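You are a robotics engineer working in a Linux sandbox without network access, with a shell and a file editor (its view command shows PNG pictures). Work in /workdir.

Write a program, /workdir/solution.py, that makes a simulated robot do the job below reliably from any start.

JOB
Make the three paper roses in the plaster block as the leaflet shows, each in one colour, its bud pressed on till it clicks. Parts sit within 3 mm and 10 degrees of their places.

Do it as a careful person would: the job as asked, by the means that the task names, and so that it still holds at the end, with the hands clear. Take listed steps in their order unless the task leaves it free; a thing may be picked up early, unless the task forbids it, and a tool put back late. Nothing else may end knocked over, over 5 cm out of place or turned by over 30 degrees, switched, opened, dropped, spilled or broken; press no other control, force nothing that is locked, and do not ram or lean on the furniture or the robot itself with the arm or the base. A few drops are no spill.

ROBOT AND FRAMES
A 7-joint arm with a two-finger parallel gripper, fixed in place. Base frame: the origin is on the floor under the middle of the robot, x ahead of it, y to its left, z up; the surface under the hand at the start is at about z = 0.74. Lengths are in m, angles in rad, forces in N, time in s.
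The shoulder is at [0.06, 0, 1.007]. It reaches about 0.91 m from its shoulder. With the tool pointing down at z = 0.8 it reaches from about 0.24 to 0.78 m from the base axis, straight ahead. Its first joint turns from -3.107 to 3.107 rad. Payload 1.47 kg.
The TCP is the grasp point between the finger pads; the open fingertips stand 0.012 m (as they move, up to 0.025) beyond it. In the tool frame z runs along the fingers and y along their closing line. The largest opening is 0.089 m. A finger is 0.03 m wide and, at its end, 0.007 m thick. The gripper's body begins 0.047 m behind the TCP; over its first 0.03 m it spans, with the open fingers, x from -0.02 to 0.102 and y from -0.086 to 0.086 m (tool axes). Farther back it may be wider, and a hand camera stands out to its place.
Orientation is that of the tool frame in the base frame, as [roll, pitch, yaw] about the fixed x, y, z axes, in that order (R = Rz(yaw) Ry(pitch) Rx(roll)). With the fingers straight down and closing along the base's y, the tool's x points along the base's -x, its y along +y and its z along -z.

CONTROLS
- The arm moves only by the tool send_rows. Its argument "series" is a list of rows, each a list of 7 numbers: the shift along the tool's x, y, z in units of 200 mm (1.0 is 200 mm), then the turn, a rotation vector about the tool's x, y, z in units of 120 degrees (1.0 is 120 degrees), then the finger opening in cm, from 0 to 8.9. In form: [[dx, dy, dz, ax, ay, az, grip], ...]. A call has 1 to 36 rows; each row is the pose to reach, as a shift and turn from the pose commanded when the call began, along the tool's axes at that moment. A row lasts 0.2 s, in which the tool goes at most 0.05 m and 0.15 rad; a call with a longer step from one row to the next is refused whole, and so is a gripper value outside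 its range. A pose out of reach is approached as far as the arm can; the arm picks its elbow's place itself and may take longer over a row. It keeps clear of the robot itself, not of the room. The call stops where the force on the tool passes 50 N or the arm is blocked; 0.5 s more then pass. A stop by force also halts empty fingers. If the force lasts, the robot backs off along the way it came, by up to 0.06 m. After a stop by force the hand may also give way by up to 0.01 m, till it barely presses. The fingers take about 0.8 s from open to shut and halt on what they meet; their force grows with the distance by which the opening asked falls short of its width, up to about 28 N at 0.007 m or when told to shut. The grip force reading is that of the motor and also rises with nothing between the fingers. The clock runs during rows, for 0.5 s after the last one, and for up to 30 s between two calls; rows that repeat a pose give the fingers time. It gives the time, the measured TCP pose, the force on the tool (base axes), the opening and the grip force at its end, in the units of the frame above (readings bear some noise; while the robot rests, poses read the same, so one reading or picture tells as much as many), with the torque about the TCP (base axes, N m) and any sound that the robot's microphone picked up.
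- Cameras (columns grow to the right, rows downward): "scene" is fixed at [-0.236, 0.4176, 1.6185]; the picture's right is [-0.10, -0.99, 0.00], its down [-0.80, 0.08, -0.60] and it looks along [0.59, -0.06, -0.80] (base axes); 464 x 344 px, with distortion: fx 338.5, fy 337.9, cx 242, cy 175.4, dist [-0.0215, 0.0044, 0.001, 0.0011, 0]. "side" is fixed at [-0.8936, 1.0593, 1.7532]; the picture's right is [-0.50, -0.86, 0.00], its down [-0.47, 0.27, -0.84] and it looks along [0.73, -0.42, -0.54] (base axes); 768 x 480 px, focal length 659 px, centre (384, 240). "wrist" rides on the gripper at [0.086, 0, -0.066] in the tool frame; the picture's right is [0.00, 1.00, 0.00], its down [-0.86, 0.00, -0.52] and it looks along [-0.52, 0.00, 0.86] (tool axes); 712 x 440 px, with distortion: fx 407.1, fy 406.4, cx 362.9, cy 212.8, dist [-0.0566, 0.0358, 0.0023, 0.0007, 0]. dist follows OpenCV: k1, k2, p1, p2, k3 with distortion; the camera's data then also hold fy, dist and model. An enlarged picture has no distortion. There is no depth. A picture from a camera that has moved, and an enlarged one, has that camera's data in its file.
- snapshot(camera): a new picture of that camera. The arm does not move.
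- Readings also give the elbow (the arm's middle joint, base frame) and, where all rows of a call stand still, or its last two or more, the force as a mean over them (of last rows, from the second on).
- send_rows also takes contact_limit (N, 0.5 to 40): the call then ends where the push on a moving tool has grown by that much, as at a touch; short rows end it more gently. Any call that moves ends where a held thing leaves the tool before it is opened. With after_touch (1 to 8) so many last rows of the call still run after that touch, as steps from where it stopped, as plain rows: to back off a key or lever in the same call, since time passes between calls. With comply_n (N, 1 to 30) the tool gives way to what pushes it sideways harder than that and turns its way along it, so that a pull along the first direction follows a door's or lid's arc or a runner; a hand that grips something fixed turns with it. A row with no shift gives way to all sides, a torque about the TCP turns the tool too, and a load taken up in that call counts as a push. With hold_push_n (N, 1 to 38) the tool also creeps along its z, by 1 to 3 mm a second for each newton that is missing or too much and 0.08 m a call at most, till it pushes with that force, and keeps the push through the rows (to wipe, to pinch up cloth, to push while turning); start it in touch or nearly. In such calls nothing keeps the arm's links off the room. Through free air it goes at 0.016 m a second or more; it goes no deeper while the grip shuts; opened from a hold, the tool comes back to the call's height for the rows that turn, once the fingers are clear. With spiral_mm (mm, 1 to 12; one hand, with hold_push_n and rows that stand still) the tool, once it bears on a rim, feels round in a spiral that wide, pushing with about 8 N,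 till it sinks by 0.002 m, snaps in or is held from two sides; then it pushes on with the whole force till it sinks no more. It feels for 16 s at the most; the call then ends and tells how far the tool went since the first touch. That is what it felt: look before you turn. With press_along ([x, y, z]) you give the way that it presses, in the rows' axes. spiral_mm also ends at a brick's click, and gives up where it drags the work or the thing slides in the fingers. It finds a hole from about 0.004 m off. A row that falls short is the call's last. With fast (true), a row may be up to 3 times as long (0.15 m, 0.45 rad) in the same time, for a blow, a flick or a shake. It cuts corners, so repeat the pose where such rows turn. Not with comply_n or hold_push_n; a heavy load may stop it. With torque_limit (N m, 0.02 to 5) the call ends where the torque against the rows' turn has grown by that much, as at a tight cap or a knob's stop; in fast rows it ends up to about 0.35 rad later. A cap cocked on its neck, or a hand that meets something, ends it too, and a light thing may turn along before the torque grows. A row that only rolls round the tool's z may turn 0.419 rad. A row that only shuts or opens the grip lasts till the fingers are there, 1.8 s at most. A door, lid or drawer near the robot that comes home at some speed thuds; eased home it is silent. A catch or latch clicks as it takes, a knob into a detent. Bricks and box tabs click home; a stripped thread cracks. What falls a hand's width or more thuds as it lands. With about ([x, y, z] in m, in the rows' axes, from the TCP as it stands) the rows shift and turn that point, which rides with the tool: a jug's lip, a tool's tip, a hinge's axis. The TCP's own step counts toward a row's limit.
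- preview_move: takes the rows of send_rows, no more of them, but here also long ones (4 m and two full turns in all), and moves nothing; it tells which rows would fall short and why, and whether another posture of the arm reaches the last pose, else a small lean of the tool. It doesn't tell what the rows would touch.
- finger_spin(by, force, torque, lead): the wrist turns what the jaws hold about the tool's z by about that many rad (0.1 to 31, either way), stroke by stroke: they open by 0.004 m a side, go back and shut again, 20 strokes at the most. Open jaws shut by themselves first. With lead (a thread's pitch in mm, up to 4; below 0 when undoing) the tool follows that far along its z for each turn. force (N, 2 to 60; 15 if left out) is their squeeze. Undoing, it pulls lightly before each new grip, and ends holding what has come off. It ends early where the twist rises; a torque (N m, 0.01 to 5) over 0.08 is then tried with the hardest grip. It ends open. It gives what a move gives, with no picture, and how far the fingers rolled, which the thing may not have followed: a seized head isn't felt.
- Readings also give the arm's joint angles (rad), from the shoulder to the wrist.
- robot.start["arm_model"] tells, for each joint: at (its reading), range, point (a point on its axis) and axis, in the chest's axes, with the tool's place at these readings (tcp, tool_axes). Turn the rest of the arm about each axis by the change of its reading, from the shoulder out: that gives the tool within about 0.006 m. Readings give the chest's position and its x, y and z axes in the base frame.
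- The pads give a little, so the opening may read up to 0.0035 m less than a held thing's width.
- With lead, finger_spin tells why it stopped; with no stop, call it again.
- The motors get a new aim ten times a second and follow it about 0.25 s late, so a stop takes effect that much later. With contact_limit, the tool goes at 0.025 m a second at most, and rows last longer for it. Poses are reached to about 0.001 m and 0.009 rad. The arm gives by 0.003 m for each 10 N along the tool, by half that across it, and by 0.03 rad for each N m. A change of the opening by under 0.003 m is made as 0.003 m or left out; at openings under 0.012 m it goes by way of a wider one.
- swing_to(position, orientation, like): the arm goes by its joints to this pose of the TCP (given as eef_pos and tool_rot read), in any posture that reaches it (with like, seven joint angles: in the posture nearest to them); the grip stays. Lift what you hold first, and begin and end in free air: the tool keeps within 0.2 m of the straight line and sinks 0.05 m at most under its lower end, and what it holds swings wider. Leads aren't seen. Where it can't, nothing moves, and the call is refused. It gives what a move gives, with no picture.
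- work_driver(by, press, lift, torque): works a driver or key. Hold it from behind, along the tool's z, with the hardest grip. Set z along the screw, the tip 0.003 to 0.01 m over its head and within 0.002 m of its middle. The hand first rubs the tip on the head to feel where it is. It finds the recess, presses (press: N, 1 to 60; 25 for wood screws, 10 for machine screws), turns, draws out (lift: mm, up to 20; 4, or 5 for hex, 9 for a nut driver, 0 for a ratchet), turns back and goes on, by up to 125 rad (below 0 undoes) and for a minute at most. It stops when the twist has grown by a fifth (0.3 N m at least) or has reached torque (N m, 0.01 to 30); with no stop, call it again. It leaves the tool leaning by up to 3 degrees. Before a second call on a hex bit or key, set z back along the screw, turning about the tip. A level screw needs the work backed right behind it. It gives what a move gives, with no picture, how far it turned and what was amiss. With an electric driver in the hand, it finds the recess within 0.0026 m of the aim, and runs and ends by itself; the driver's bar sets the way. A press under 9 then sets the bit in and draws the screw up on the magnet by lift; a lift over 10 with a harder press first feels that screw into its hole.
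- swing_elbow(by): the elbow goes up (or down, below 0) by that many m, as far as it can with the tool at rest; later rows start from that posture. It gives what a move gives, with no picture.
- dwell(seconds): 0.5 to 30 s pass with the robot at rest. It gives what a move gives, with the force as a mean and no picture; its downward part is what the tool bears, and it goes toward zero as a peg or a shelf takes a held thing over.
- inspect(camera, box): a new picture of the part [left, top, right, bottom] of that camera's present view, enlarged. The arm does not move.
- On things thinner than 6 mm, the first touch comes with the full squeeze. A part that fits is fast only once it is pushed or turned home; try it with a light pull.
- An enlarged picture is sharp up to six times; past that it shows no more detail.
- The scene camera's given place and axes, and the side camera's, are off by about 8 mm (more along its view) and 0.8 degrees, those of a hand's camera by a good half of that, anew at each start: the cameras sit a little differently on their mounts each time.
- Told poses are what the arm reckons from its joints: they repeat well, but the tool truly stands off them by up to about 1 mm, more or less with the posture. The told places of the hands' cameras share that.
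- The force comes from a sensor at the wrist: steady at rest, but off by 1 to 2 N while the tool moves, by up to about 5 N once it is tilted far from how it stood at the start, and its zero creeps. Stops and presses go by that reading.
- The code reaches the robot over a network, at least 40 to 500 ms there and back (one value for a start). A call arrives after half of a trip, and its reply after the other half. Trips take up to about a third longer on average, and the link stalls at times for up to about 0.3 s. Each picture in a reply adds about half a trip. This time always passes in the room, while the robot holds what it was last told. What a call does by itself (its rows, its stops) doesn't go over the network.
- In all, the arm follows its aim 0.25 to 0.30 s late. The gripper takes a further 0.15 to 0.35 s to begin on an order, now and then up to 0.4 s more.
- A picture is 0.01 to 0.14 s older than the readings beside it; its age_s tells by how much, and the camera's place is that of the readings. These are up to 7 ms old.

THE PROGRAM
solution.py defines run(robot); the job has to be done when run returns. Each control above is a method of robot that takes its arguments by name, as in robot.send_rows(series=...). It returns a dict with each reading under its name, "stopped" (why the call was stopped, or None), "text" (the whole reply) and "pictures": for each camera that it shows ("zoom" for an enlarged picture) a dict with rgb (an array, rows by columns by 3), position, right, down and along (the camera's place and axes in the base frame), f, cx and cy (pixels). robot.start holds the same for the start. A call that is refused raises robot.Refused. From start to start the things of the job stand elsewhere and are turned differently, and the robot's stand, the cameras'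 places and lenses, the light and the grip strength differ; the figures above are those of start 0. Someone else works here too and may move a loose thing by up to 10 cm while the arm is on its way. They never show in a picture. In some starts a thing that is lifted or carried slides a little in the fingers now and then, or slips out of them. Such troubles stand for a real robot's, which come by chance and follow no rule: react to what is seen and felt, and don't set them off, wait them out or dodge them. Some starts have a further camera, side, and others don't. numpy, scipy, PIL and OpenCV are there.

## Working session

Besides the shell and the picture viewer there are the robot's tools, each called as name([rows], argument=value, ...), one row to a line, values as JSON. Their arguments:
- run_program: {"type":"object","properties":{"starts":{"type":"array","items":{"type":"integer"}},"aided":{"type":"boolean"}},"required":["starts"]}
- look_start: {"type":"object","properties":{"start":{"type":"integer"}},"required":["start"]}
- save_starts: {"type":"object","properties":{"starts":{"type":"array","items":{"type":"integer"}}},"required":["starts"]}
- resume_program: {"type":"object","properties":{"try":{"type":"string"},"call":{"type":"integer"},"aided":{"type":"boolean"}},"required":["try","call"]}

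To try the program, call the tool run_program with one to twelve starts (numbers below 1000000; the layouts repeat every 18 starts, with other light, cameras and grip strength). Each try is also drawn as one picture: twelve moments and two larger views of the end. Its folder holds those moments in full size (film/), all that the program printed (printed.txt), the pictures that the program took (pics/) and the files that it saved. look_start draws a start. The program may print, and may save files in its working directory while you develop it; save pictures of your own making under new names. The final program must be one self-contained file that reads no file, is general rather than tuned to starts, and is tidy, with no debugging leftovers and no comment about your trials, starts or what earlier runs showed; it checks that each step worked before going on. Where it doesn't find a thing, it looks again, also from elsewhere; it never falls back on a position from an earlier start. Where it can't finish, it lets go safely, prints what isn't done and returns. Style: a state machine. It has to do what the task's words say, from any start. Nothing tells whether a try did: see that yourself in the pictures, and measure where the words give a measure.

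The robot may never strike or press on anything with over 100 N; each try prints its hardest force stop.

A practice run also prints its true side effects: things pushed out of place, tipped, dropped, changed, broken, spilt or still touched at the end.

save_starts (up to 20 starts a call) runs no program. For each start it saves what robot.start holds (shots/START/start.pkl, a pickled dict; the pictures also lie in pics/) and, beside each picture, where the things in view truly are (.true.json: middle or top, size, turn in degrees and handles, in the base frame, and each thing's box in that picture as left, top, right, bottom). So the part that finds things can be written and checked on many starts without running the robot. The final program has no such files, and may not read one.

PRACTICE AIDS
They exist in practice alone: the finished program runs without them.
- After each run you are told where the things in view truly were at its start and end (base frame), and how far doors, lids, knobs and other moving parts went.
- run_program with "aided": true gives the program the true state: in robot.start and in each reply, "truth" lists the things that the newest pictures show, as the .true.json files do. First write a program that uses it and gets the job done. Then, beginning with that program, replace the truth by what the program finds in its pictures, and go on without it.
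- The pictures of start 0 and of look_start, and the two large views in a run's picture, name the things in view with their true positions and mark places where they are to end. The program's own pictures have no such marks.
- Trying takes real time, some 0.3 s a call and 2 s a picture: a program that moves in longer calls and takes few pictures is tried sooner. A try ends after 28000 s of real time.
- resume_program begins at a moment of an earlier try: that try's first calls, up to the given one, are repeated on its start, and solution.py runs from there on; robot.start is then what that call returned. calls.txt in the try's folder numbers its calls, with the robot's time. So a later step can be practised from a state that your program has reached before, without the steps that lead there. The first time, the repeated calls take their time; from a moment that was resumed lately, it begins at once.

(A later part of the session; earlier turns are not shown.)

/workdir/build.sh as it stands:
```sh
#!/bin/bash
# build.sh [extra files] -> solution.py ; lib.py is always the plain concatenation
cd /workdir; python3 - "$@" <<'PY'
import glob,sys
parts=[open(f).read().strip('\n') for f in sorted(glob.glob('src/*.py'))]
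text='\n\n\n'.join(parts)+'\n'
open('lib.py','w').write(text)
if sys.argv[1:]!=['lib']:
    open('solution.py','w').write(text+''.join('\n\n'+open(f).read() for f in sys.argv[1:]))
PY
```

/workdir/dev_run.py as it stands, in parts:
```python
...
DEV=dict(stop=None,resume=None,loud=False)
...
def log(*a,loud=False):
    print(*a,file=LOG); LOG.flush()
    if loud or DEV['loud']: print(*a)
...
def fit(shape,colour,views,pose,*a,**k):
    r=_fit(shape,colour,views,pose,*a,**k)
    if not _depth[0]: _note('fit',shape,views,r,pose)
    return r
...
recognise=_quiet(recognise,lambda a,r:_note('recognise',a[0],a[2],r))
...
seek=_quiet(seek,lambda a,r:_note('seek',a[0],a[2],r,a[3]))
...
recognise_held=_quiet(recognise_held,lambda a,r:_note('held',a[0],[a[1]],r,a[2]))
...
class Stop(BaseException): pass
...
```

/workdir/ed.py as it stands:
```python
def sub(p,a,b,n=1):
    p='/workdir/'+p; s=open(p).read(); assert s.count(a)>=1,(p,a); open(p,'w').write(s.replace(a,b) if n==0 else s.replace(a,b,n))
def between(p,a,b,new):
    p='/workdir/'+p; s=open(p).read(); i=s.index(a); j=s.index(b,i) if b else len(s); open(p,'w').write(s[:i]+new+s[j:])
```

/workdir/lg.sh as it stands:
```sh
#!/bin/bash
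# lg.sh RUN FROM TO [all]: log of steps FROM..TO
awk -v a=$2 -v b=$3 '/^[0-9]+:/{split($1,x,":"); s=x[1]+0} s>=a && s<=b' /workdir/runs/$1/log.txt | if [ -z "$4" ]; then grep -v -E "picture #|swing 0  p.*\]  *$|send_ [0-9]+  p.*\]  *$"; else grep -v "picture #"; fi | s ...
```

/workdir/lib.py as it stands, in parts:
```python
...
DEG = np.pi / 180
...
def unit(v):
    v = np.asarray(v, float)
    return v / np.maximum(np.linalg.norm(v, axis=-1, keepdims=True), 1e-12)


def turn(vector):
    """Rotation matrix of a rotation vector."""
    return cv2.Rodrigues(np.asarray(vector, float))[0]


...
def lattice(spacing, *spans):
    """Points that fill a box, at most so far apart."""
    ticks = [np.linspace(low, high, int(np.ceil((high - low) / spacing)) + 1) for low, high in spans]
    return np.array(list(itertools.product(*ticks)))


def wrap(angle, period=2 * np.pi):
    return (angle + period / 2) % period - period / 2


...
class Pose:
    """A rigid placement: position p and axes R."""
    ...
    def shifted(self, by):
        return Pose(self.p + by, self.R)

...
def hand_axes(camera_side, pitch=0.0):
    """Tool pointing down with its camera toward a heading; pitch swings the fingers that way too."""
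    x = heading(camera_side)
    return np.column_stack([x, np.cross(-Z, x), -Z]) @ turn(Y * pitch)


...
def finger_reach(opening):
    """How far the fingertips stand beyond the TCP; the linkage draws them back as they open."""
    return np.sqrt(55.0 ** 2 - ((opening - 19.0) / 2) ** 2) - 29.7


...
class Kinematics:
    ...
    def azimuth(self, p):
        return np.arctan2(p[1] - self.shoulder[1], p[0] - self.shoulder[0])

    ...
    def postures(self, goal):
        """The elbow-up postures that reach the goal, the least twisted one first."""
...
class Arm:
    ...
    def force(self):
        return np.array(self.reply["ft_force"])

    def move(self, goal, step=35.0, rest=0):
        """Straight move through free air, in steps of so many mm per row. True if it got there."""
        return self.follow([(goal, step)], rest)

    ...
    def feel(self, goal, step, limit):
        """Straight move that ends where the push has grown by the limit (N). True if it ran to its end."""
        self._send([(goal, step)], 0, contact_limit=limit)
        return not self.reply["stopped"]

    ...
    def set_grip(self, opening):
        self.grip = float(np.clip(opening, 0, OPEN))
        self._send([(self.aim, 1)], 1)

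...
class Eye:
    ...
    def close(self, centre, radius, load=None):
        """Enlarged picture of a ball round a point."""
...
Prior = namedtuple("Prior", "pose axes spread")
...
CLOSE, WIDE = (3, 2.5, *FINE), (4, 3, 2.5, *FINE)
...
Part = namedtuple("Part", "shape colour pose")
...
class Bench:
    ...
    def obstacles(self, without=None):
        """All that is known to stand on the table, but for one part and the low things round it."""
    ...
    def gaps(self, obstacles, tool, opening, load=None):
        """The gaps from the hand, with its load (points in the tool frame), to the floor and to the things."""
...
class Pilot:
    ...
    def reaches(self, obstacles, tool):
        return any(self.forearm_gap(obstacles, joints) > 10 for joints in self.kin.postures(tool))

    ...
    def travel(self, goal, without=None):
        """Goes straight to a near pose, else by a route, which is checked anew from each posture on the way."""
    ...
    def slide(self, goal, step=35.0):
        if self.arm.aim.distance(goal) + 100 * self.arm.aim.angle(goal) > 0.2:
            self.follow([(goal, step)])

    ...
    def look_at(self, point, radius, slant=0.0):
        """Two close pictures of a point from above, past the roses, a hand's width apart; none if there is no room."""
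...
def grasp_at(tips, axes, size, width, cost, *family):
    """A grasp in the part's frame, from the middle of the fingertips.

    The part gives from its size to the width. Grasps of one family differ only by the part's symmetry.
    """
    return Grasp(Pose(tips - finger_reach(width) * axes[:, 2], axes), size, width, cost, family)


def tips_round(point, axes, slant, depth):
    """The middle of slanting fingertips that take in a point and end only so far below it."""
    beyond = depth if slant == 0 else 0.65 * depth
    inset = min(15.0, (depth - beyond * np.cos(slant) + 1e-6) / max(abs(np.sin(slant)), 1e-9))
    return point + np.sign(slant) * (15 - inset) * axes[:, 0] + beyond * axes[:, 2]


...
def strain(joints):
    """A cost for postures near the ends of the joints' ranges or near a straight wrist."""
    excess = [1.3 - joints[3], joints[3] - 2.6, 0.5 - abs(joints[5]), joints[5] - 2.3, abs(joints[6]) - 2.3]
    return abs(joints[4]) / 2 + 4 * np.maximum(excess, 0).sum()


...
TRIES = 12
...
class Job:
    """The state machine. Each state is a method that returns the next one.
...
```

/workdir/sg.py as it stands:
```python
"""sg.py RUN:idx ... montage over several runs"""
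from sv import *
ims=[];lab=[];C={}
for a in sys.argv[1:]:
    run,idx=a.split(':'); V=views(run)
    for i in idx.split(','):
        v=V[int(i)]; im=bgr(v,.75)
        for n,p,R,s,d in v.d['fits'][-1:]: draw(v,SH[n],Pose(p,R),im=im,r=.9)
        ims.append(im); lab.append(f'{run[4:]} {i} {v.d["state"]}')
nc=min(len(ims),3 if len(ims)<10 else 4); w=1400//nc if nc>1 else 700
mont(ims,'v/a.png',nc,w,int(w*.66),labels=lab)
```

resume_program(try="033_start43", call=219)

```text
start 43: the program ran to its end; ended at 477 s after 78 calls; force stops 0; side effects: none; picture: runs/036_start43/film.png
truly, at the start (base frame, m): plaster block middle [0.365, 0.428, 0.765], turned -157.0 degrees; rose stem middle [0.143, 0.729, 0.815], turned -44.0 degrees; green calyx middle [0.142, 0.598, 0.763], turned -44.0 degrees; red large petal ring middle [0.218, 0.516, 0.758], turned 133.0 degrees; red medium petal ring middle [0.579, 0.166, 0.757], turned -61.0 degrees; red small petal ring middle [0.13, 0.39, 0.752], turned -80.0 degrees; rose stem middle [0.273, 0.604, 0.815], turned -44.0 degrees; green calyx middle [0.141, 0.467, 0.763], turned -44.0 degrees; cream large petal ring middle [0.208, 0.666, 0.767], turned -44.0 degrees; cream medium petal ring middle [0.448, 0.127, 0.756], turned 171.0 degrees; cream small petal ring middle [0.587, 0.369, 0.756], turned 143.0 degrees; rose stem middle [0.595, 0.304, 0.815], turned -41.0 degrees; green calyx middle [0.731, 0.186, 0.763], turned -41.0 degrees; pink large petal ring middle [0.532, 0.232, 0.767], turned -41.0 degrees; pink medium petal ring middle [0.153, 0.807, 0.753], turned 141.0 degrees; pink small petal ring middle [0.646, 0.079, 0.756], turned -33.0 degrees
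truly, at the end (base frame, m): plaster block middle [0.365, 0.428, 0.765], turned -157.0 degrees; rose stem middle [0.365, 0.427, 0.824], turned 24.0 degrees; green calyx middle [0.142, 0.598, 0.763], turned -44.0 degrees; red large petal ring middle [0.218, 0.516, 0.758], turned 133.0 degrees; red medium petal ring middle [0.579, 0.166, 0.757], turned -61.0 degrees; red small petal ring middle [0.13, 0.39, 0.752], turned -80.0 degrees; rose stem middle [0.438, 0.459, 0.824], turned 23.0 degrees; green calyx middle [0.141, 0.467, 0.763], turned -44.0 degrees; cream large petal ring middle [0.208, 0.666, 0.767], turned -44.0 degrees; cream medium petal ring middle [0.448, 0.127, 0.756], turned 171.0 degrees; cream small petal ring middle [0.587, 0.369, 0.756], turned 143.0 degrees; rose stem middle [0.291, 0.397, 0.825], turned 23.0 degrees; green calyx middle [0.22, 0.383, 0.745], turned -57.0 degrees; pink large petal ring middle [0.532, 0.232, 0.767], turned -41.0 degrees; pink medium petal ring middle [0.153, 0.807, 0.753], turned 141.0 degrees; pink small petal ring middle [0.646, 0.079, 0.756], turned -33.0 degrees
p0: table -0.1 ext -0.0 Fz -0.6 8:7.6/-1 lift 7.6 
no way p58
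p45: table -1.5 ext -0.1 Fz -0.5 7:7.1/-0 lift 7.1 
no way p65
no way p58b
no way p-22
END left 18 calls 297 pictures 27 t 477 real 189 cpu 15
```

```bash
cd /workdir && python3 sg.py 036_start43:17,18,19,22,23,24; ./lg.sh 036_start43 3 3 all | grep -v swing | tail -32 | cut -c1-140
```

```text
 264 send_ 23 {'contact_limit': 2.0} p [199.7 411.1 771.7] w 23.7/0 F [-0.2 0.3 0.2] STOP 3 
 265 send_ 3 p [199.8 411. 772.9] w 23.7/0 F [ 0. 0.5 -0.6] 
 266 send_ 2 p [199.8 411. 772.9] w 7.6/0 F [ 0.2 0.5 -0.6] 
 268 send_ 7 p [199.5 411.6 803.2] w 7.6/0 F [ 0. 0.2 -0.6] 
 271 send_ 10 p [199.9 411.1 774.4] w 7.6/0 F [ 0.5 0.2 -0.1] 
 272 send_ 2 p [199.9 411.1 774.5] w 23.7/0 F [ 0.3 0.4 -0.3] 
 273 send_ 4 p [199.4 411.2 827.9] w 23.7/0 F [ 0.3 0.5 -0.7] 
p0: table -0.1 ext -0.0 Fz -0.6 8:7.6/-1 lift 7.6 
 274 send_ 2 p [199.5 411.4 854.4] w 23.7/0 F [ 0.3 0.4 -0.5] 
 277 send_ 5 p [129.2 355.6 901.5] w 23.7/0 F [ 0.4 0.4 -0.4] 
 recognise calyx #[20, 21] sup 0.91 det 0.88 n 224 [214.53 382.15 747.52] tilt 179.7 spin -158.0 
no way p58
 279 send_ 2 p [129.4 355.9 901.5] w 23.7/0 F [ 0.3 0. -0.6] 
 280 send_ 5 p [154.8 384.2 799.2] w 23.7/0 F [ 0.6 0.1 -0.4] 
 fit calyx #[22] sup 0.90 det 0.83 n 112 [214.88 382.43 747.84] tilt 179.9 spin 117.7 moved [0.36 0.29 0.32] 0.2deg
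 282 send_ 5 p [170.7 391.3 785.1] w 23.7/0 F [ 0.5 0.3 -0.3] 
 283 send_ 9 {'contact_limit': 4} p [184.9 385.1 769.8] w 23.7/0 F [ 0.1 0.1 -0.2] STOP 9 
 284 send_ 18 {'contact_limit': 2.0} p [184.7 384.3 768.3] w 23.7/0 F [0.1 0.3 0. ] STOP 5 
 285 send_ 3 p [184.7 384.2 769.5] w 23.7/0 F [ 0. 0.1 -0.5] 
 286 send_ 2 p [184.7 384.3 769.4] w 7.1/0 F [ 0. 0.1 -0.5] 
 288 send_ 7 p [185.5 384. 799.6] w 7.1/0 F [ 0.1 -0.2 -0.5] 
 291 send_ 10 p [185.6 384.1 770.7] w 7.1/0 F [ 0.3 0.1 -0.5] 
 292 send_ 2 p [185.5 384.2 770.9] w 24.4/0 F [ 0.3 0.2 -0.6] 
 293 send_ 4 p [156.6 397.8 811.7] w 24.4/0 F [ 0.4 0.1 -0.2] 
p45: table -1.5 ext -0.1 Fz -0.5 7:7.1/-0 lift 7.1 
 294 send_ 4 p [129.7 354.6 900.3] w 24.4/0 F [ 0.3 -0.2 -0.4] 
 296 send_ 5 p [171.7 457. 899.4] w 24.4/0 F [ 0.1 0.3 -0.4] 
 recognise calyx #[25, 26] sup 0.91 det 0.89 n 224 [220.08 382.92 747.38] tilt 179.8 spin -145.2 
no way p65
no way p58b
no way p-22
END left 18 calls 297 pictures 27 t 477 real 189 cpu 15
```

View /workdir/v/a.png

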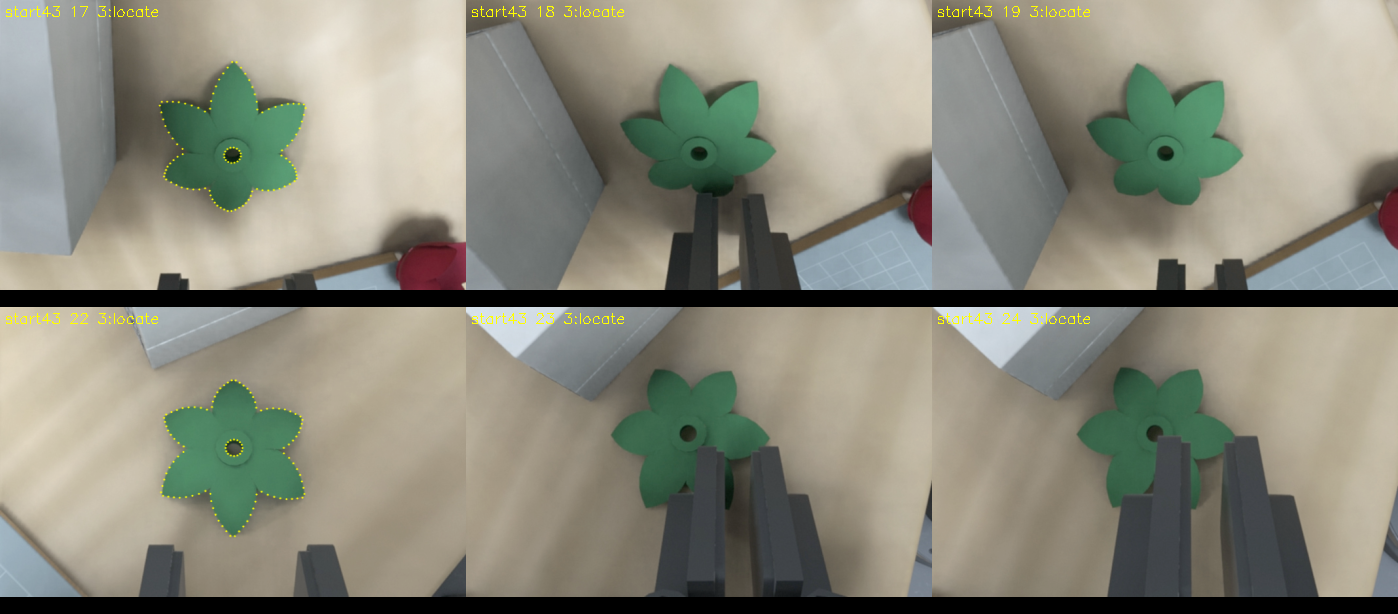

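```bash
cd /workdir && cat > x_cal.py <<'E'
def xgrasp(j):
    arm,pilot=j.arm,j.pilot
    shape,colour,pose=j.part
    for name,off,pitch,width,lift0 in DEV['exp']:
        best=None
        for side in range(30+off,390+off,60):
            axes=np.diag([1,-1,-1])@hand_axes(side*DEG,pitch*DEG)
            g=grasp_at(tips_round((shape.height-5)*Z,axes,pitch*DEG,3.8),axes,50,width,0,1)
            tool=pose*g.pose
            obs=j.bench.obstacles()
            gap=j.bench.gaps(obs,tool,60)[1]
            if gap>3 and all(pilot.reaches(obs,tool.shifted(by)) for by in (-45*tool.axis,0*Z,55*Z)):
                c=strain(arm.kin.postures(tool)[0])-min(gap,15)/3
                if best is None or c<best[0]: best=c,tool
        if not best: log('no way',name,loud=True); continue
        tool=best[1]; op=width+(6.4 if pitch==0 or not off else 12.8)
        arm.set_grip(op+5);arm.set_grip(op); pilot.travel(tool.shifted(-45*tool.axis),j.part)
        view=j.eye.close(pose(shape.middle),45)
        found=fit(shape,colour,[view],pose,CLOSE,Prior(pose,np.eye(3),[4,4,1,.03,.03,.2]))
        tool=Pose(tool.p+(found.pose.p-pose.p)*[1,1,0],turn(Z*wrap(found.pose.spin-pose.spin,np.pi/3))@tool.R)
        if pitch==0: tool=Pose(tool.p,hand_axes(np.arctan2(tool.R[1,0],tool.R[0,0])))
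        pilot.slide(tool.shifted(-25*tool.axis),20); arm.feel(tool,3,4)
        z0=arm.pose.p[2]; ok=arm.feel(tool.shifted(-9*Z),.7,2.0); z1=arm.pose.p[2]
        arm.move(arm.aim.shifted((lift0)*Z),1,rest=1)
        row=[f'{name}: table {z1-z0:.1f} Fz {arm.force[2]:.1f}']
        for g in np.arange(op-3.2,width-.1,-3.2):
            arm.set_grip(g); row.append(f"{g:.1f}:{arm.opening:.1f}/{arm.reply['grasp_force']:.0f}/{arm.force[2]:.0f}{'!' if arm.reply['stopped'] else ''}")
        a=arm.aim
        for h,s in((6,1),(25,4)):
            arm.move(a.shifted(h*Z),s,rest=1); row.append(f"lift{h} {arm.opening:.1f} {'!' if arm.reply['stopped'] else ''}")
        v=j.eye.close(pose(shape.middle)+12*Z,45)
        row.append('up %.2f down %.2f'%tuple(fit(shape,colour,[v],found.pose.shifted(h*Z),CLOSE,Prior(found.pose.shifted(h*Z),np.eye(3),[2,2,2,.1,.1,.2])).support for h in(23,0)))
        arm.move(a.shifted(2.5*Z),3); arm.set_grip(62); arm.move(a.shifted(-45*a.axis+10*Z),15)
        log(' '.join(row),loud=True)
        views=pilot.look_at(pose(shape.middle),shape.field,0)
        f=recognise(shape,colour,views,pose(shape.middle)+lattice(4,(-24,24),(-24,24),(-4,8))); pose=f.pose; j.part=Part(shape,colour,pose)
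    raise Stop()
Job.grasp=xgrasp
E
cat > /tmp/opt.py <<'E'
DEV['resume']=('033_start43',3,219); DEV['stop']=4; TRIES=2
DEV['exp']=[('tips0',0,0,52,-1),('tips0',0,0,50.8,-1),('flat0',30,0,46,-1),('flat0',30,0,44.5,-1),('tips0hard',0,0,50,-6),('flat0hard',30,0,43,-6),('notch45',30,45,38,1.7),('notch45',30,45,36.5,1.7)]
E
./build.sh dev_run.py x_cal.py /tmp/opt.py
```

```text
(no output)
```

resume_program(try="033_start43", call=219)

```text
start 43: the program ran to its end; ended at 480 s after 83 calls; force stops 0; side effects: none; picture: runs/037_start43/film.png
truly, at the start (base frame, m): plaster block middle [0.365, 0.428, 0.765], turned -157.0 degrees; rose stem middle [0.143, 0.729, 0.815], turned -44.0 degrees; green calyx middle [0.142, 0.598, 0.763], turned -44.0 degrees; red large petal ring middle [0.218, 0.516, 0.758], turned 133.0 degrees; red medium petal ring middle [0.579, 0.166, 0.757], turned -61.0 degrees; red small petal ring middle [0.13, 0.39, 0.752], turned -80.0 degrees; rose stem middle [0.273, 0.604, 0.815], turned -44.0 degrees; green calyx middle [0.141, 0.467, 0.763], turned -44.0 degrees; cream large petal ring middle [0.208, 0.666, 0.767], turned -44.0 degrees; cream medium petal ring middle [0.448, 0.127, 0.756], turned 171.0 degrees; cream small petal ring middle [0.587, 0.369, 0.756], turned 143.0 degrees; rose stem middle [0.595, 0.304, 0.815], turned -41.0 degrees; green calyx middle [0.731, 0.186, 0.763], turned -41.0 degrees; pink large petal ring middle [0.532, 0.232, 0.767], turned -41.0 degrees; pink medium petal ring middle [0.153, 0.807, 0.753], turned 141.0 degrees; pink small petal ring middle [0.646, 0.079, 0.756], turned -33.0 degrees
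truly, at the end (base frame, m): plaster block middle [0.365, 0.428, 0.765], turned -157.0 degrees; rose stem middle [0.365, 0.427, 0.824], turned 24.0 degrees; green calyx middle [0.142, 0.598, 0.763], turned -44.0 degrees; red large petal ring middle [0.218, 0.516, 0.758], turned 133.0 degrees; red medium petal ring middle [0.579, 0.166, 0.757], turned -61.0 degrees; red small petal ring middle [0.13, 0.39, 0.752], turned -80.0 degrees; rose stem middle [0.438, 0.459, 0.824], turned 23.0 degrees; green calyx middle [0.141, 0.467, 0.763], turned -44.0 degrees; cream large petal ring middle [0.208, 0.666, 0.767], turned -44.0 degrees; cream medium petal ring middle [0.448, 0.127, 0.756], turned 171.0 degrees; cream small petal ring middle [0.587, 0.369, 0.756], turned 143.0 degrees; rose stem middle [0.291, 0.397, 0.825], turned 23.0 degrees; green calyx middle [0.213, 0.384, 0.745], turned -50.0 degrees; pink large petal ring middle [0.532, 0.232, 0.767], turned -41.0 degrees; pink medium petal ring middle [0.153, 0.807, 0.753], turned 141.0 degrees; pink small petal ring middle [0.646, 0.079, 0.756], turned -33.0 degrees
no way tips0
no way tips0
no way flat0
no way flat0
no way tips0hard
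no way flat0hard
notch45: table -0.3 Fz -0.6 47.6:47.2/0/-0 44.4:44.4/0/-0 41.2:41.6/1/0 38.0:38.8/0/-0 lift6 38.8  lift25 38.8  up 0.26 down 0.91
notch45: table -0.2 Fz -0.8 46.1:46.1/0/-1 42.9:42.8/0/-1 39.7:40.0/0/-1 36.5:36.8/0/-0 lift6 36.8  lift25 36.8  up 0.87 down 0.24
END left 18 calls 302 pictures 25 t 479 real 212 cpu 16
```

```bash
cd /workdir && python3 - <<'E'
from ed import *
sub('x_cal.py',"        v=j.eye.close(pose(shape.middle)+12*Z,45)","        arm.robot.dwell(seconds=15); v=j.eye.close(pose(shape.middle)+12*Z,45)")
sub('x_cal.py',"        row.append('up %.2f down %.2f'%tuple(fit(shape,colour,[v],found.pose.shifted(h*Z),CLOSE,Prior(found.pose.shifted(h*Z),np.eye(3),[2,2,2,.1,.1,.2])).support for h in(23,0)))",
"""        fs=[fit(shape,colour,[v],found.pose.shifted(h*Z),CLOSE,Prior(found.pose.shifted(h*Z),np.eye(3),[2,2,2,.1,.1,.2])) for h in(23,0)]
        row.append('up %.2f down %.2f rise %.1f tilt %.0f'%(fs[0].support,fs[1].support,fs[0].pose.p[2]-found.pose.p[2],fs[0].pose.tilt/DEG))""")
sub('x_cal.py',"if gap>3 and","if gap>1 and")
sub('x_cal.py',"op=width+(6.4 if pitch==0 or not off else 12.8)","op=width+(6.4 if pitch==0 or not off else 16)")
sub('x_cal.py',"np.arange(op-3.2,width-.1,-3.2)","(width+3.2,width)")
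E
cat > /tmp/opt.py <<'E'
DEV['resume']=('033_start43',3,219); DEV['stop']=4; TRIES=2
DEV['exp']=[('notch45',30,45,w,l) for w,l in((36.5,2.2),(35.2,2.2),(34,2.2),(32.5,2.2),(36.5,3.4),(35,3.4),(33.5,3.4))]+[('notch58',30,58,35.5,2),('notch-33',30,-33,35.5,2.6),('tips0',0,0,51.8,-1),('flat0',30,0,45.5,-1)]
E
./build.sh dev_run.py x_cal.py /tmp/opt.py
```

```text
(no output)
```

resume_program(try="033_start43", call=219)

```text
start 43: the program ran to its end; ended at 739 s after 186 calls; force stops 0; side effects: none; picture: runs/038_start43/film.png
truly, at the start (base frame, m): plaster block middle [0.365, 0.428, 0.765], turned -157.0 degrees; rose stem middle [0.143, 0.729, 0.815], turned -44.0 degrees; green calyx middle [0.142, 0.598, 0.763], turned -44.0 degrees; red large petal ring middle [0.218, 0.516, 0.758], turned 133.0 degrees; red medium petal ring middle [0.579, 0.166, 0.757], turned -61.0 degrees; red small petal ring middle [0.13, 0.39, 0.752], turned -80.0 degrees; rose stem middle [0.273, 0.604, 0.815], turned -44.0 degrees; green calyx middle [0.141, 0.467, 0.763], turned -44.0 degrees; cream large petal ring middle [0.208, 0.666, 0.767], turned -44.0 degrees; cream medium petal ring middle [0.448, 0.127, 0.756], turned 171.0 degrees; cream small petal ring middle [0.587, 0.369, 0.756], turned 143.0 degrees; rose stem middle [0.595, 0.304, 0.815], turned -41.0 degrees; green calyx middle [0.731, 0.186, 0.763], turned -41.0 degrees; pink large petal ring middle [0.532, 0.232, 0.767], turned -41.0 degrees; pink medium petal ring middle [0.153, 0.807, 0.753], turned 141.0 degrees; pink small petal ring middle [0.646, 0.079, 0.756], turned -33.0 degrees
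truly, at the end (base frame, m): plaster block middle [0.365, 0.428, 0.765], turned -157.0 degrees; rose stem middle [0.365, 0.427, 0.824], turned 24.0 degrees; green calyx middle [0.142, 0.598, 0.763], turned -44.0 degrees; red large petal ring middle [0.218, 0.516, 0.758], turned 133.0 degrees; red medium petal ring middle [0.579, 0.166, 0.757], turned -61.0 degrees; red small petal ring middle [0.13, 0.39, 0.752], turned -80.0 degrees; rose stem middle [0.438, 0.459, 0.824], turned 23.0 degrees; green calyx middle [0.141, 0.467, 0.763], turned -44.0 degrees; cream large petal ring middle [0.208, 0.666, 0.767], turned -44.0 degrees; cream medium petal ring middle [0.448, 0.127, 0.756], turned 171.0 degrees; cream small petal ring middle [0.587, 0.369, 0.756], turned 143.0 degrees; rose stem middle [0.291, 0.397, 0.825], turned 23.0 degrees; green calyx middle [0.215, 0.395, 0.745], turned -47.0 degrees; pink large petal ring middle [0.532, 0.232, 0.767], turned -41.0 degrees; pink medium petal ring middle [0.153, 0.807, 0.753], turned 141.0 degrees; pink small petal ring middle [0.646, 0.079, 0.756], turned -33.0 degrees
notch45: table -1.0 Fz -0.9 39.7:40.5/2/4 36.5:35.6/3/7 lift6 37.2  lift25 37.2  up 0.15 down 0.38 rise 23.3 tilt 178
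notch45: table 0.0 Fz -0.4 38.4:39.2/3/0 35.2:36.0/1/3 lift6 35.1  lift25 35.1  up 0.26 down 0.91 rise 21.6 tilt 174
notch45: table -0.1 Fz -0.7 37.2:37.2/0/-0 34.0:34.4/25/3 lift6 35.6 ! lift25 44.0 ! up 0.28 down 0.78 rise 19.8 tilt 163
notch45: table 0.0 Fz -0.6 35.7:36.0/1/1 32.5:34.0/15/3 lift6 37.7 ! lift25 32.1  up 0.34 down 0.91 rise 20.8 tilt 169
notch45: table -0.3 Fz -0.8 39.7:39.6/1/2 36.5:34.4/6/3 lift6 34.4  lift25 34.4  up 0.26 down 0.16 rise 23.0 tilt 172
notch45: table 0.0 Fz -0.4 38.2:38.4/0/-1 35.0:34.9/0/1 lift6 34.4  lift25 34.4  up 0.37 down 0.90 rise 20.2 tilt 166
notch45: table -0.8 Fz -0.8 36.7:37.2/0/0! 33.5:32.8/4/4 lift6 34.0  lift25 34.0  up 0.23 down 0.31 rise 22.8 tilt 178
no way notch58
no way notch-33
no way tips0
no way flat0
END left 18 calls 405 pictures 45 t 739 real 595 cpu 19
```

```bash
cd /workdir && python3 sg.py 038_start43:18,22,26,30,34,42 037_start43:18,22
```

```text
(no output)
```

View /workdir/v/a.png

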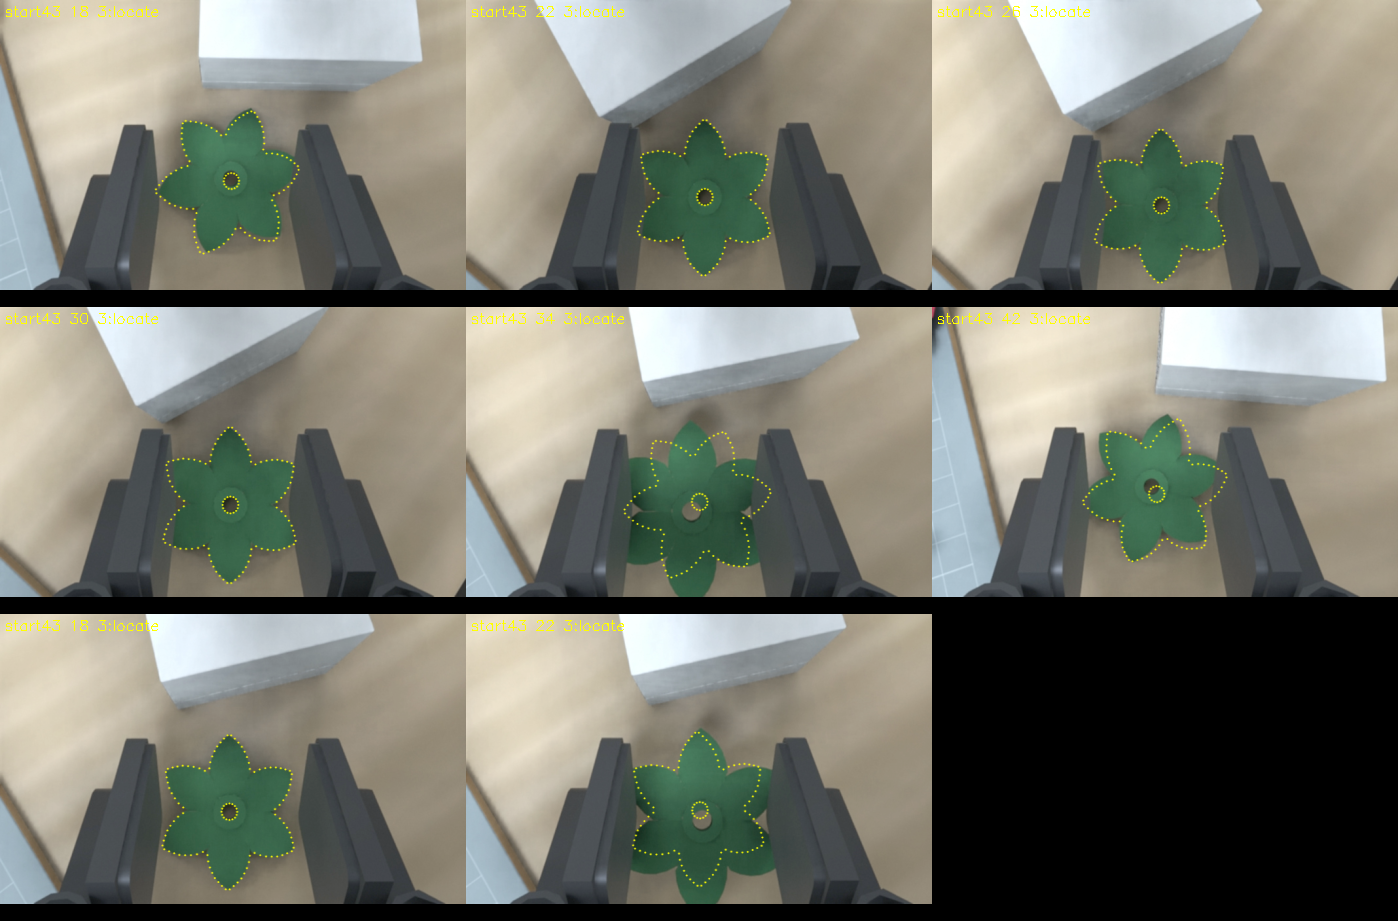

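```bash
cd /workdir && python3 - <<'E'
from ed import *
sub('x_cal.py',"    for name,off,pitch,width,lift0 in DEV['exp']:","""    for _ in range(DEV.get('drags',0)):
        way=unit((pose.p-j.bench.block.p)*[1,1,0]); way=unit(way+DEV['way'])
        tool=Pose(pose.p+finger_reach(0)*Z,hand_axes(arm.kin.azimuth(pose.p)+np.pi/2))
        arm.set_grip(0); pilot.travel(tool.shifted(60*Z),j.part); pilot.slide(tool.shifted(10*Z),15)
        arm.feel(tool.shifted(-4*Z),1.5,2.5); arm.feel(arm.aim.shifted(-1.3*Z),.7,7); arm.feel(arm.aim.shifted(70*way),4,10); pilot.slide(arm.aim.shifted(60*Z),10)
        views=pilot.look_at(pose(shape.middle)+35*way,75,0)
        f=recognise(shape,colour,views,pose(shape.middle)+35*way+lattice(4,(-44,44),(-44,44),(-4,8))); log('drag',f.pose.p-pose.p,f.support,loud=True); pose=f.pose; j.part=Part(shape,colour,pose)
    for name,off,pitch,width,lift0 in DEV['exp']:""")
sub('x_cal.py',"arm.robot.dwell(seconds=15)","arm.robot.dwell(seconds=5)")
sub('x_cal.py',"for h in(23,0)]","for h in(23,0)]; fs[0]=recognise_held(shape,v,found.pose.shifted(23*Z),arm.opening)")
E
cat > /tmp/opt.py <<'E'
DEV['resume']=('033_start43',3,219); DEV['stop']=4; TRIES=2; DEV['drags']=1; DEV['way']=np.array([.7,-1.5,0])
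DEV['exp']=[('tips0',0,0,52,-1),('tips0',0,0,50.8,-1),('flat0',30,0,46,-1),('flat0',30,0,44.5,-1),('tips0hard',0,0,50,-6),('flat0hard',30,0,43,-6),('notch58',30,58,37,2),('notch58',30,58,35.5,2),('notch-33',30,-33,37,2.6),('notch-33',30,-33,35.5,2.6)]
E
./build.sh dev_run.py x_cal.py /tmp/opt.py
```

```text
(no output)
```

resume_program(try="033_start43", call=219)

```text
start 43: the program ran to its end; ended at 774 s after 230 calls; force stops 0; side effects: none; picture: runs/039_start43/film.png
truly, at the start (base frame, m): plaster block middle [0.365, 0.428, 0.765], turned -157.0 degrees; rose stem middle [0.143, 0.729, 0.815], turned -44.0 degrees; green calyx middle [0.142, 0.598, 0.763], turned -44.0 degrees; red large petal ring middle [0.218, 0.516, 0.758], turned 133.0 degrees; red medium petal ring middle [0.579, 0.166, 0.757], turned -61.0 degrees; red small petal ring middle [0.13, 0.39, 0.752], turned -80.0 degrees; rose stem middle [0.273, 0.604, 0.815], turned -44.0 degrees; green calyx middle [0.141, 0.467, 0.763], turned -44.0 degrees; cream large petal ring middle [0.208, 0.666, 0.767], turned -44.0 degrees; cream medium petal ring middle [0.448, 0.127, 0.756], turned 171.0 degrees; cream small petal ring middle [0.587, 0.369, 0.756], turned 143.0 degrees; rose stem middle [0.595, 0.304, 0.815], turned -41.0 degrees; green calyx middle [0.731, 0.186, 0.763], turned -41.0 degrees; pink large petal ring middle [0.532, 0.232, 0.767], turned -41.0 degrees; pink medium petal ring middle [0.153, 0.807, 0.753], turned 141.0 degrees; pink small petal ring middle [0.646, 0.079, 0.756], turned -33.0 degrees
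truly, at the end (base frame, m): plaster block middle [0.365, 0.428, 0.765], turned -157.0 degrees; rose stem middle [0.365, 0.427, 0.824], turned 24.0 degrees; green calyx middle [0.142, 0.598, 0.763], turned -44.0 degrees; red large petal ring middle [0.218, 0.516, 0.758], turned 133.0 degrees; red medium petal ring middle [0.579, 0.166, 0.757], turned -61.0 degrees; red small petal ring middle [0.13, 0.39, 0.752], turned -80.0 degrees; rose stem middle [0.438, 0.459, 0.824], turned 23.0 degrees; green calyx middle [0.141, 0.467, 0.763], turned -44.0 degrees; cream large petal ring middle [0.208, 0.666, 0.767], turned -44.0 degrees; cream medium petal ring middle [0.448, 0.127, 0.756], turned 171.0 degrees; cream small petal ring middle [0.587, 0.369, 0.756], turned 143.0 degrees; rose stem middle [0.291, 0.397, 0.825], turned 23.0 degrees; green calyx middle [0.213, 0.385, 0.745], turned -59.0 degrees; pink large petal ring middle [0.532, 0.232, 0.767], turned -41.0 degrees; pink medium petal ring middle [0.153, 0.807, 0.753], turned 141.0 degrees; pink small petal ring middle [0.646, 0.079, 0.756], turned -33.0 degrees
drag [-0.34 -4.92 -0.76] 0.9115253277073904
tips0: table 0.0 Fz 1.9 55.2:55.2/0/3 52.0:45.2/6/10 lift6 51.7  lift25 51.7  up 0.57 down 0.81 rise 17.7 tilt 138
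tips0: table -0.1 Fz 2.4 54.0:54.0/0/2 50.8:50.4/4/5 lift6 51.2  lift25 51.2  up 0.49 down 0.80 rise 27.3 tilt 159
flat0: table -0.3 Fz 2.0 49.2:49.1/0/1! 46.0:54.0/1/-1! lift6 46.3  lift25 46.3  up 0.52 down 0.81 rise 28.7 tilt 139
flat0: table 0.0 Fz 1.8 47.7:56.4/0/1! 44.5:48.0/16/6 lift6 45.6  lift25 48.4 ! up 0.46 down 0.76 rise 16.2 tilt 143
tips0hard: table 0.0 Fz 14.0 53.2:50.4/2/2! 50.0:50.4/3/2 lift6 49.1  lift25 49.1  up 0.52 down 0.80 rise 28.7 tilt 139
flat0hard: table 0.0 Fz 14.5 46.2:50.0/17/11 43.0:49.1/26/12 lift6 44.4 ! lift25 47.2 ! up 0.42 down 0.78 rise 23.3 tilt 142
no way notch58
no way notch58
no way notch-33
no way notch-33
END left 18 calls 449 pictures 43 t 774 real 684 cpu 26
```

```bash
cd /workdir && cat > x_cal.py <<'E'
def xgrasp(j):
    arm,pilot=j.arm,j.pilot
    shape,colour,pose=j.part
    for pitch,width,push in DEV['exp']:
        best=None
        for side in range(0,360,60):
            axes=np.diag([1,-1,-1])@hand_axes(side*DEG,pitch*DEG)
            g=grasp_at(8.6*Z+15*np.sign(pitch)*axes[:,0],axes,50,width,0,1)
            tool=pose*g.pose
            obs=j.bench.obstacles()
            gap=min(j.bench.gaps(obs,tool.shifted(h*Z),width)[1] for h in (0,15,30))
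            if gap>1 and all(pilot.reaches(obs,tool.shifted(by)) for by in (-45*tool.axis,0*Z,55*Z)):
                c=strain(arm.kin.postures(tool)[0])-min(gap,15)/3
                if best is None or c<best[0]: best=c,tool
        if not best: log('no way',pitch,loud=True); continue
        tool=best[1]
        arm.set_grip(width+8);arm.set_grip(width); pilot.travel(tool.shifted(-45*tool.axis),j.part)
        view=j.eye.close(pose(shape.middle),45)
        found=fit(shape,colour,[view],pose,CLOSE,Prior(pose,np.eye(3),[4,4,1,.03,.03,.2]))
        tool=Pose(tool.p+(found.pose.p-pose.p)*[1,1,0],turn(Z*wrap(found.pose.spin-pose.spin,np.pi/3))@tool.R)
        pilot.slide(tool.shifted(14*Z),20); f0=arm.force[2]
        arm.feel(tool.shifted(-2*Z),.7,push)
        row=[f'{pitch} w{width} {push}N: at {arm.pose.p[2]-tool.p[2]:.1f} Fz {arm.force[2]-f0:.1f} w {arm.opening:.1f}']
        a=arm.aim
        for h,s in((6,1),(25,4)):
            arm.move(a.shifted(h*Z),s,rest=1); row.append(f"lift{h} {arm.opening:.1f} {'!' if arm.reply['stopped'] else ''}")
        arm.robot.dwell(seconds=5); v=j.eye.close(pose(shape.middle)+12*Z,45)
        fs=[recognise_held(shape,v,found.pose.shifted(24*Z),arm.opening),seek(shape,colour,[v],found.pose,[3,3,.5,.02,.02,.3])]
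        row.append('up %.2f down %.2f rise %.1f tilt %.0f'%(fs[0].support,fs[1].support,fs[0].pose.p[2]-found.pose.p[2],fs[0].pose.tilt/DEG))
        arm.move(a.shifted(2.5*Z),3); arm.set_grip(50); arm.move(a.shifted(-45*a.axis+10*Z),15)
        log(' '.join(row),loud=True)
        views=pilot.look_at(pose(shape.middle),shape.field,0)
        f=recognise(shape,colour,views,pose(shape.middle)+lattice(4,(-24,24),(-24,24),(-4,8))); pose=f.pose; j.part=Part(shape,colour,pose)
    raise Stop()
Job.grasp=xgrasp
E
cat > /tmp/opt.py <<'E'
DEV['resume']=('033_start43',3,219); DEV['stop']=4; TRIES=2
DEV['exp']=[(45,w,f) for w in (36.5,35,38) for f in (1.5,3,6)]
E
./build.sh dev_run.py x_cal.py /tmp/opt.py
```

```text
(no output)
```

resume_program(try="033_start43", call=219)

```text
start 43: the program ran to its end; ended at 713 s after 194 calls; force stops 0; side effects: none; picture: runs/040_start43/film.png
truly, at the start (base frame, m): plaster block middle [0.365, 0.428, 0.765], turned -157.0 degrees; rose stem middle [0.143, 0.729, 0.815], turned -44.0 degrees; green calyx middle [0.142, 0.598, 0.763], turned -44.0 degrees; red large petal ring middle [0.218, 0.516, 0.758], turned 133.0 degrees; red medium petal ring middle [0.579, 0.166, 0.757], turned -61.0 degrees; red small petal ring middle [0.13, 0.39, 0.752], turned -80.0 degrees; rose stem middle [0.273, 0.604, 0.815], turned -44.0 degrees; green calyx middle [0.141, 0.467, 0.763], turned -44.0 degrees; cream large petal ring middle [0.208, 0.666, 0.767], turned -44.0 degrees; cream medium petal ring middle [0.448, 0.127, 0.756], turned 171.0 degrees; cream small petal ring middle [0.587, 0.369, 0.756], turned 143.0 degrees; rose stem middle [0.595, 0.304, 0.815], turned -41.0 degrees; green calyx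 middle [0.731, 0.186, 0.763], turned -41.0 degrees; pink large petal ring middle [0.532, 0.232, 0.767], turned -41.0 degrees; pink medium petal ring middle [0.153, 0.807, 0.753], turned 141.0 degrees; pink small petal ring middle [0.646, 0.079, 0.756], turned -33.0 degrees
truly, at the end (base frame, m): 
45 w36.5 1.5N: at 1.2 Fz 0.4 w 36.8 lift6 36.8  lift25 36.8  up 0.87 down 0.21 rise 25.5 tilt 179
45 w36.5 3N: at 7.4 Fz 1.0 w 36.8 lift6 36.8  lift25 36.8  up 0.66 down 0.91 rise 7.0 tilt 176
45 w36.5 6N: at 1.5 Fz 1.4 w 36.8 lift6 36.8  lift25 36.8  up 0.87 down 0.27 rise 25.1 tilt 179
45 w35 1.5N: at 4.6 Fz 0.1 w 34.9 lift6 34.9  lift25 34.9  up 0.66 down 0.91 rise 8.9 tilt 173
45 w35 3N: at 7.7 Fz 1.4 w 34.9 lift6 34.9  lift25 34.9  up 0.66 down 0.91 rise 15.0 tilt 171
45 w35 6N: at 2.0 Fz 0.4 w 35.6 lift6 35.6  lift25 35.6  up 0.86 down 0.21 rise 24.9 tilt 179
45 w38 1.5N: at 6.7 Fz 0.4 w 38.4 lift6 38.4  lift25 38.4  up 0.65 down 0.91 rise 6.2 tilt 176
45 w38 3N: at 0.9 Fz 0.2 w 38.4 lift6 38.4  lift25 38.4  up 0.63 down 0.91 rise 13.8 tilt 172
45 w38 6N: at 7.5 Fz 1.6 w 38.4 lift6 38.4  lift25 38.4  up 0.68 down 0.91 rise 6.4 tilt 176
END left 18 calls 413 pictures 53 t 712 real 514 cpu 28
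```

```bash
cd /workdir && ./lg.sh 040_start43 3 3 all | grep -E "contact_limit|fit calyx|recognise|^45" | cut -c1-150; python3 sg.py 040_start43:17,18,21,22,29,30,33,34
```

```text
 recognise calyx #[15, 16] sup 0.90 det 0.87 n 224 [214.43 383.29 747.66] tilt 179.7 spin -152.1 
 fit calyx #[17] sup 0.90 det 0.83 n 112 [214.74 383.46 748.21] tilt 179.7 spin 148.1 moved [0.31 0.19 0.13] 0.2deg
 264 send_ 23 {'contact_limit': 1.5} p [207.6 383.9 768.7] w 36.8/0 F [ 0.8 -0.1 -0.1] STOP 21 
45 w36.5 1.5N: at 1.2 Fz 0.4 w 36.8 lift6 36.8 lift25 36.8 up 0.87 down 0.21 rise 25.5 tilt 179
 recognise calyx #[19, 20] sup 0.90 det 0.88 n 224 [214.16 383.58 747.96] tilt 179.8 spin 174.7 
 fit calyx #[21] sup 0.90 det 0.83 n 112 [214.37 383.43 748.03] tilt 179.7 spin 145.4 moved [ 0.21 -0.14 0.07] 0.1deg
 281 send_ 23 {'contact_limit': 3} p [207.8 383.8 774.8] w 36.8/0 F [-0.1 0. 0.4] STOP 13 
45 w36.5 3N: at 7.4 Fz 1.0 w 36.8 lift6 36.8 lift25 36.8 up 0.66 down 0.91 rise 7.0 tilt 176
 recognise calyx #[23, 24] sup 0.91 det 0.89 n 224 [213.91 383.21 747.6 ] tilt 179.7 spin -140.4 
 fit calyx #[25] sup 0.90 det 0.83 n 112 [214.44 383.37 748.01] tilt 179.7 spin 168.0 moved [0.53 0.17 0.41] 0.1deg
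 298 send_ 23 {'contact_limit': 6} p [207.7 384.2 768.5] w 36.8/0 F [ 0.5 -0.2 0.8] STOP 23 
45 w36.5 6N: at 1.5 Fz 1.4 w 36.8 lift6 36.8 lift25 36.8 up 0.87 down 0.27 rise 25.1 tilt 179
 recognise calyx #[27, 28] sup 0.90 det 0.88 n 224 [213.48 384.07 747.62] tilt 179.8 spin -122.0 
 fit calyx #[29] sup 0.91 det 0.83 n 109 [213.41 384.27 748.33] tilt 179.7 spin -177.9 moved [-0.07 0.21 0.71] 0.1deg
 315 send_ 23 {'contact_limit': 1.5} p [206.6 383.9 771.7] w 34.9/0 F [ 0.6 0.3 -0.5] STOP 16 
45 w35 1.5N: at 4.6 Fz 0.1 w 34.9 lift6 34.9 lift25 34.9 up 0.66 down 0.91 rise 8.9 tilt 173
 recognise calyx #[31, 32] sup 0.91 det 0.89 n 224 [213.45 383.94 747.51] tilt 179.8 spin -178.6 
 fit calyx #[33] sup 0.90 det 0.83 n 111 [213.91 384.1 748.15] tilt 179.8 spin 138.2 moved [0.46 0.17 0.64] 0.1deg
 332 send_ 23 {'contact_limit': 3} p [207.1 383.4 774.7] w 34.9/0 F [ 0.4 -0.1 0.4] STOP 13 
45 w35 3N: at 7.7 Fz 1.4 w 34.9 lift6 34.9 lift25 34.9 up 0.66 down 0.91 rise 15.0 tilt 171
 recognise calyx #[35, 36] sup 0.90 det 0.88 n 224 [213.14 384.05 748.05] tilt 179.6 spin -88.9 
 fit calyx #[37] sup 0.91 det 0.83 n 109 [213.83 384.2 748.27] tilt 179.7 spin -149.4 moved [0.7 0.16 0.22] 0.2deg
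 349 send_ 23 {'contact_limit': 6} p [207.1 384. 769.6] w 35.6/1 F [ 0.6 0.1 -0.2] STOP 20 
45 w35 6N: at 2.0 Fz 0.4 w 35.6 lift6 35.6 lift25 35.6 up 0.86 down 0.21 rise 24.9 tilt 179
 recognise calyx #[39, 40] sup 0.90 det 0.88 n 224 [212.92 384.25 748.03] tilt 179.7 spin -165.2 
 fit calyx #[41] sup 0.90 det 0.83 n 112 [213.64 384.19 748.11] tilt 179.7 spin 163.3 moved [ 0.72 -0.06 0.08] 0.1deg
 366 send_ 23 {'contact_limit': 1.5} p [207. 383.4 774.1] w 38.4/0 F [ 1.1 0.1 -0.4] STOP 13 
45 w38 1.5N: at 6.7 Fz 0.4 w 38.4 lift6 38.4 lift25 38.4 up 0.65 down 0.91 rise 6.2 tilt 176
 recognise calyx #[43, 44] sup 0.90 det 0.89 n 224 [212.89 384.13 747.48] tilt 179.8 spin -130.7 
 fit calyx #[45] sup 0.90 det 0.83 n 112 [213.33 384.24 748.19] tilt 179.8 spin -130.8 moved [0.44 0.11 0.71] 0.0deg
 384 send_ 23 {'contact_limit': 3} p [206.9 383.8 767.7] w 38.4/0 F [ 0.5 0.5 -0.3] STOP 22 
45 w38 3N: at 0.9 Fz 0.2 w 38.4 lift6 38.4 lift25 38.4 up 0.63 down 0.91 rise 13.8 tilt 172
 recognise calyx #[47, 48] sup 0.90 det 0.89 n 224 [212.78 384.3 747.58] tilt 179.8 spin -175.5 
 fit calyx #[49] sup 0.90 det 0.83 n 112 [213.33 384.45 747.92] tilt 179.7 spin 153.4 moved [0.55 0.15 0.34] 0.1deg
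 401 send_ 23 {'contact_limit': 6} p [206.4 384.1 774.4] w 38.4/0 F [1.1 0.2 0.7] STOP 14 
45 w38 6N: at 7.5 Fz 1.6 w 38.4 lift6 38.4 lift25 38.4 up 0.68 down 0.91 rise 6.4 tilt 176
 recognise calyx #[51, 52] sup 0.90 det 0.88 n 224 [212.18 384.46 747.6 ] tilt 179.7 spin -98.3 
```

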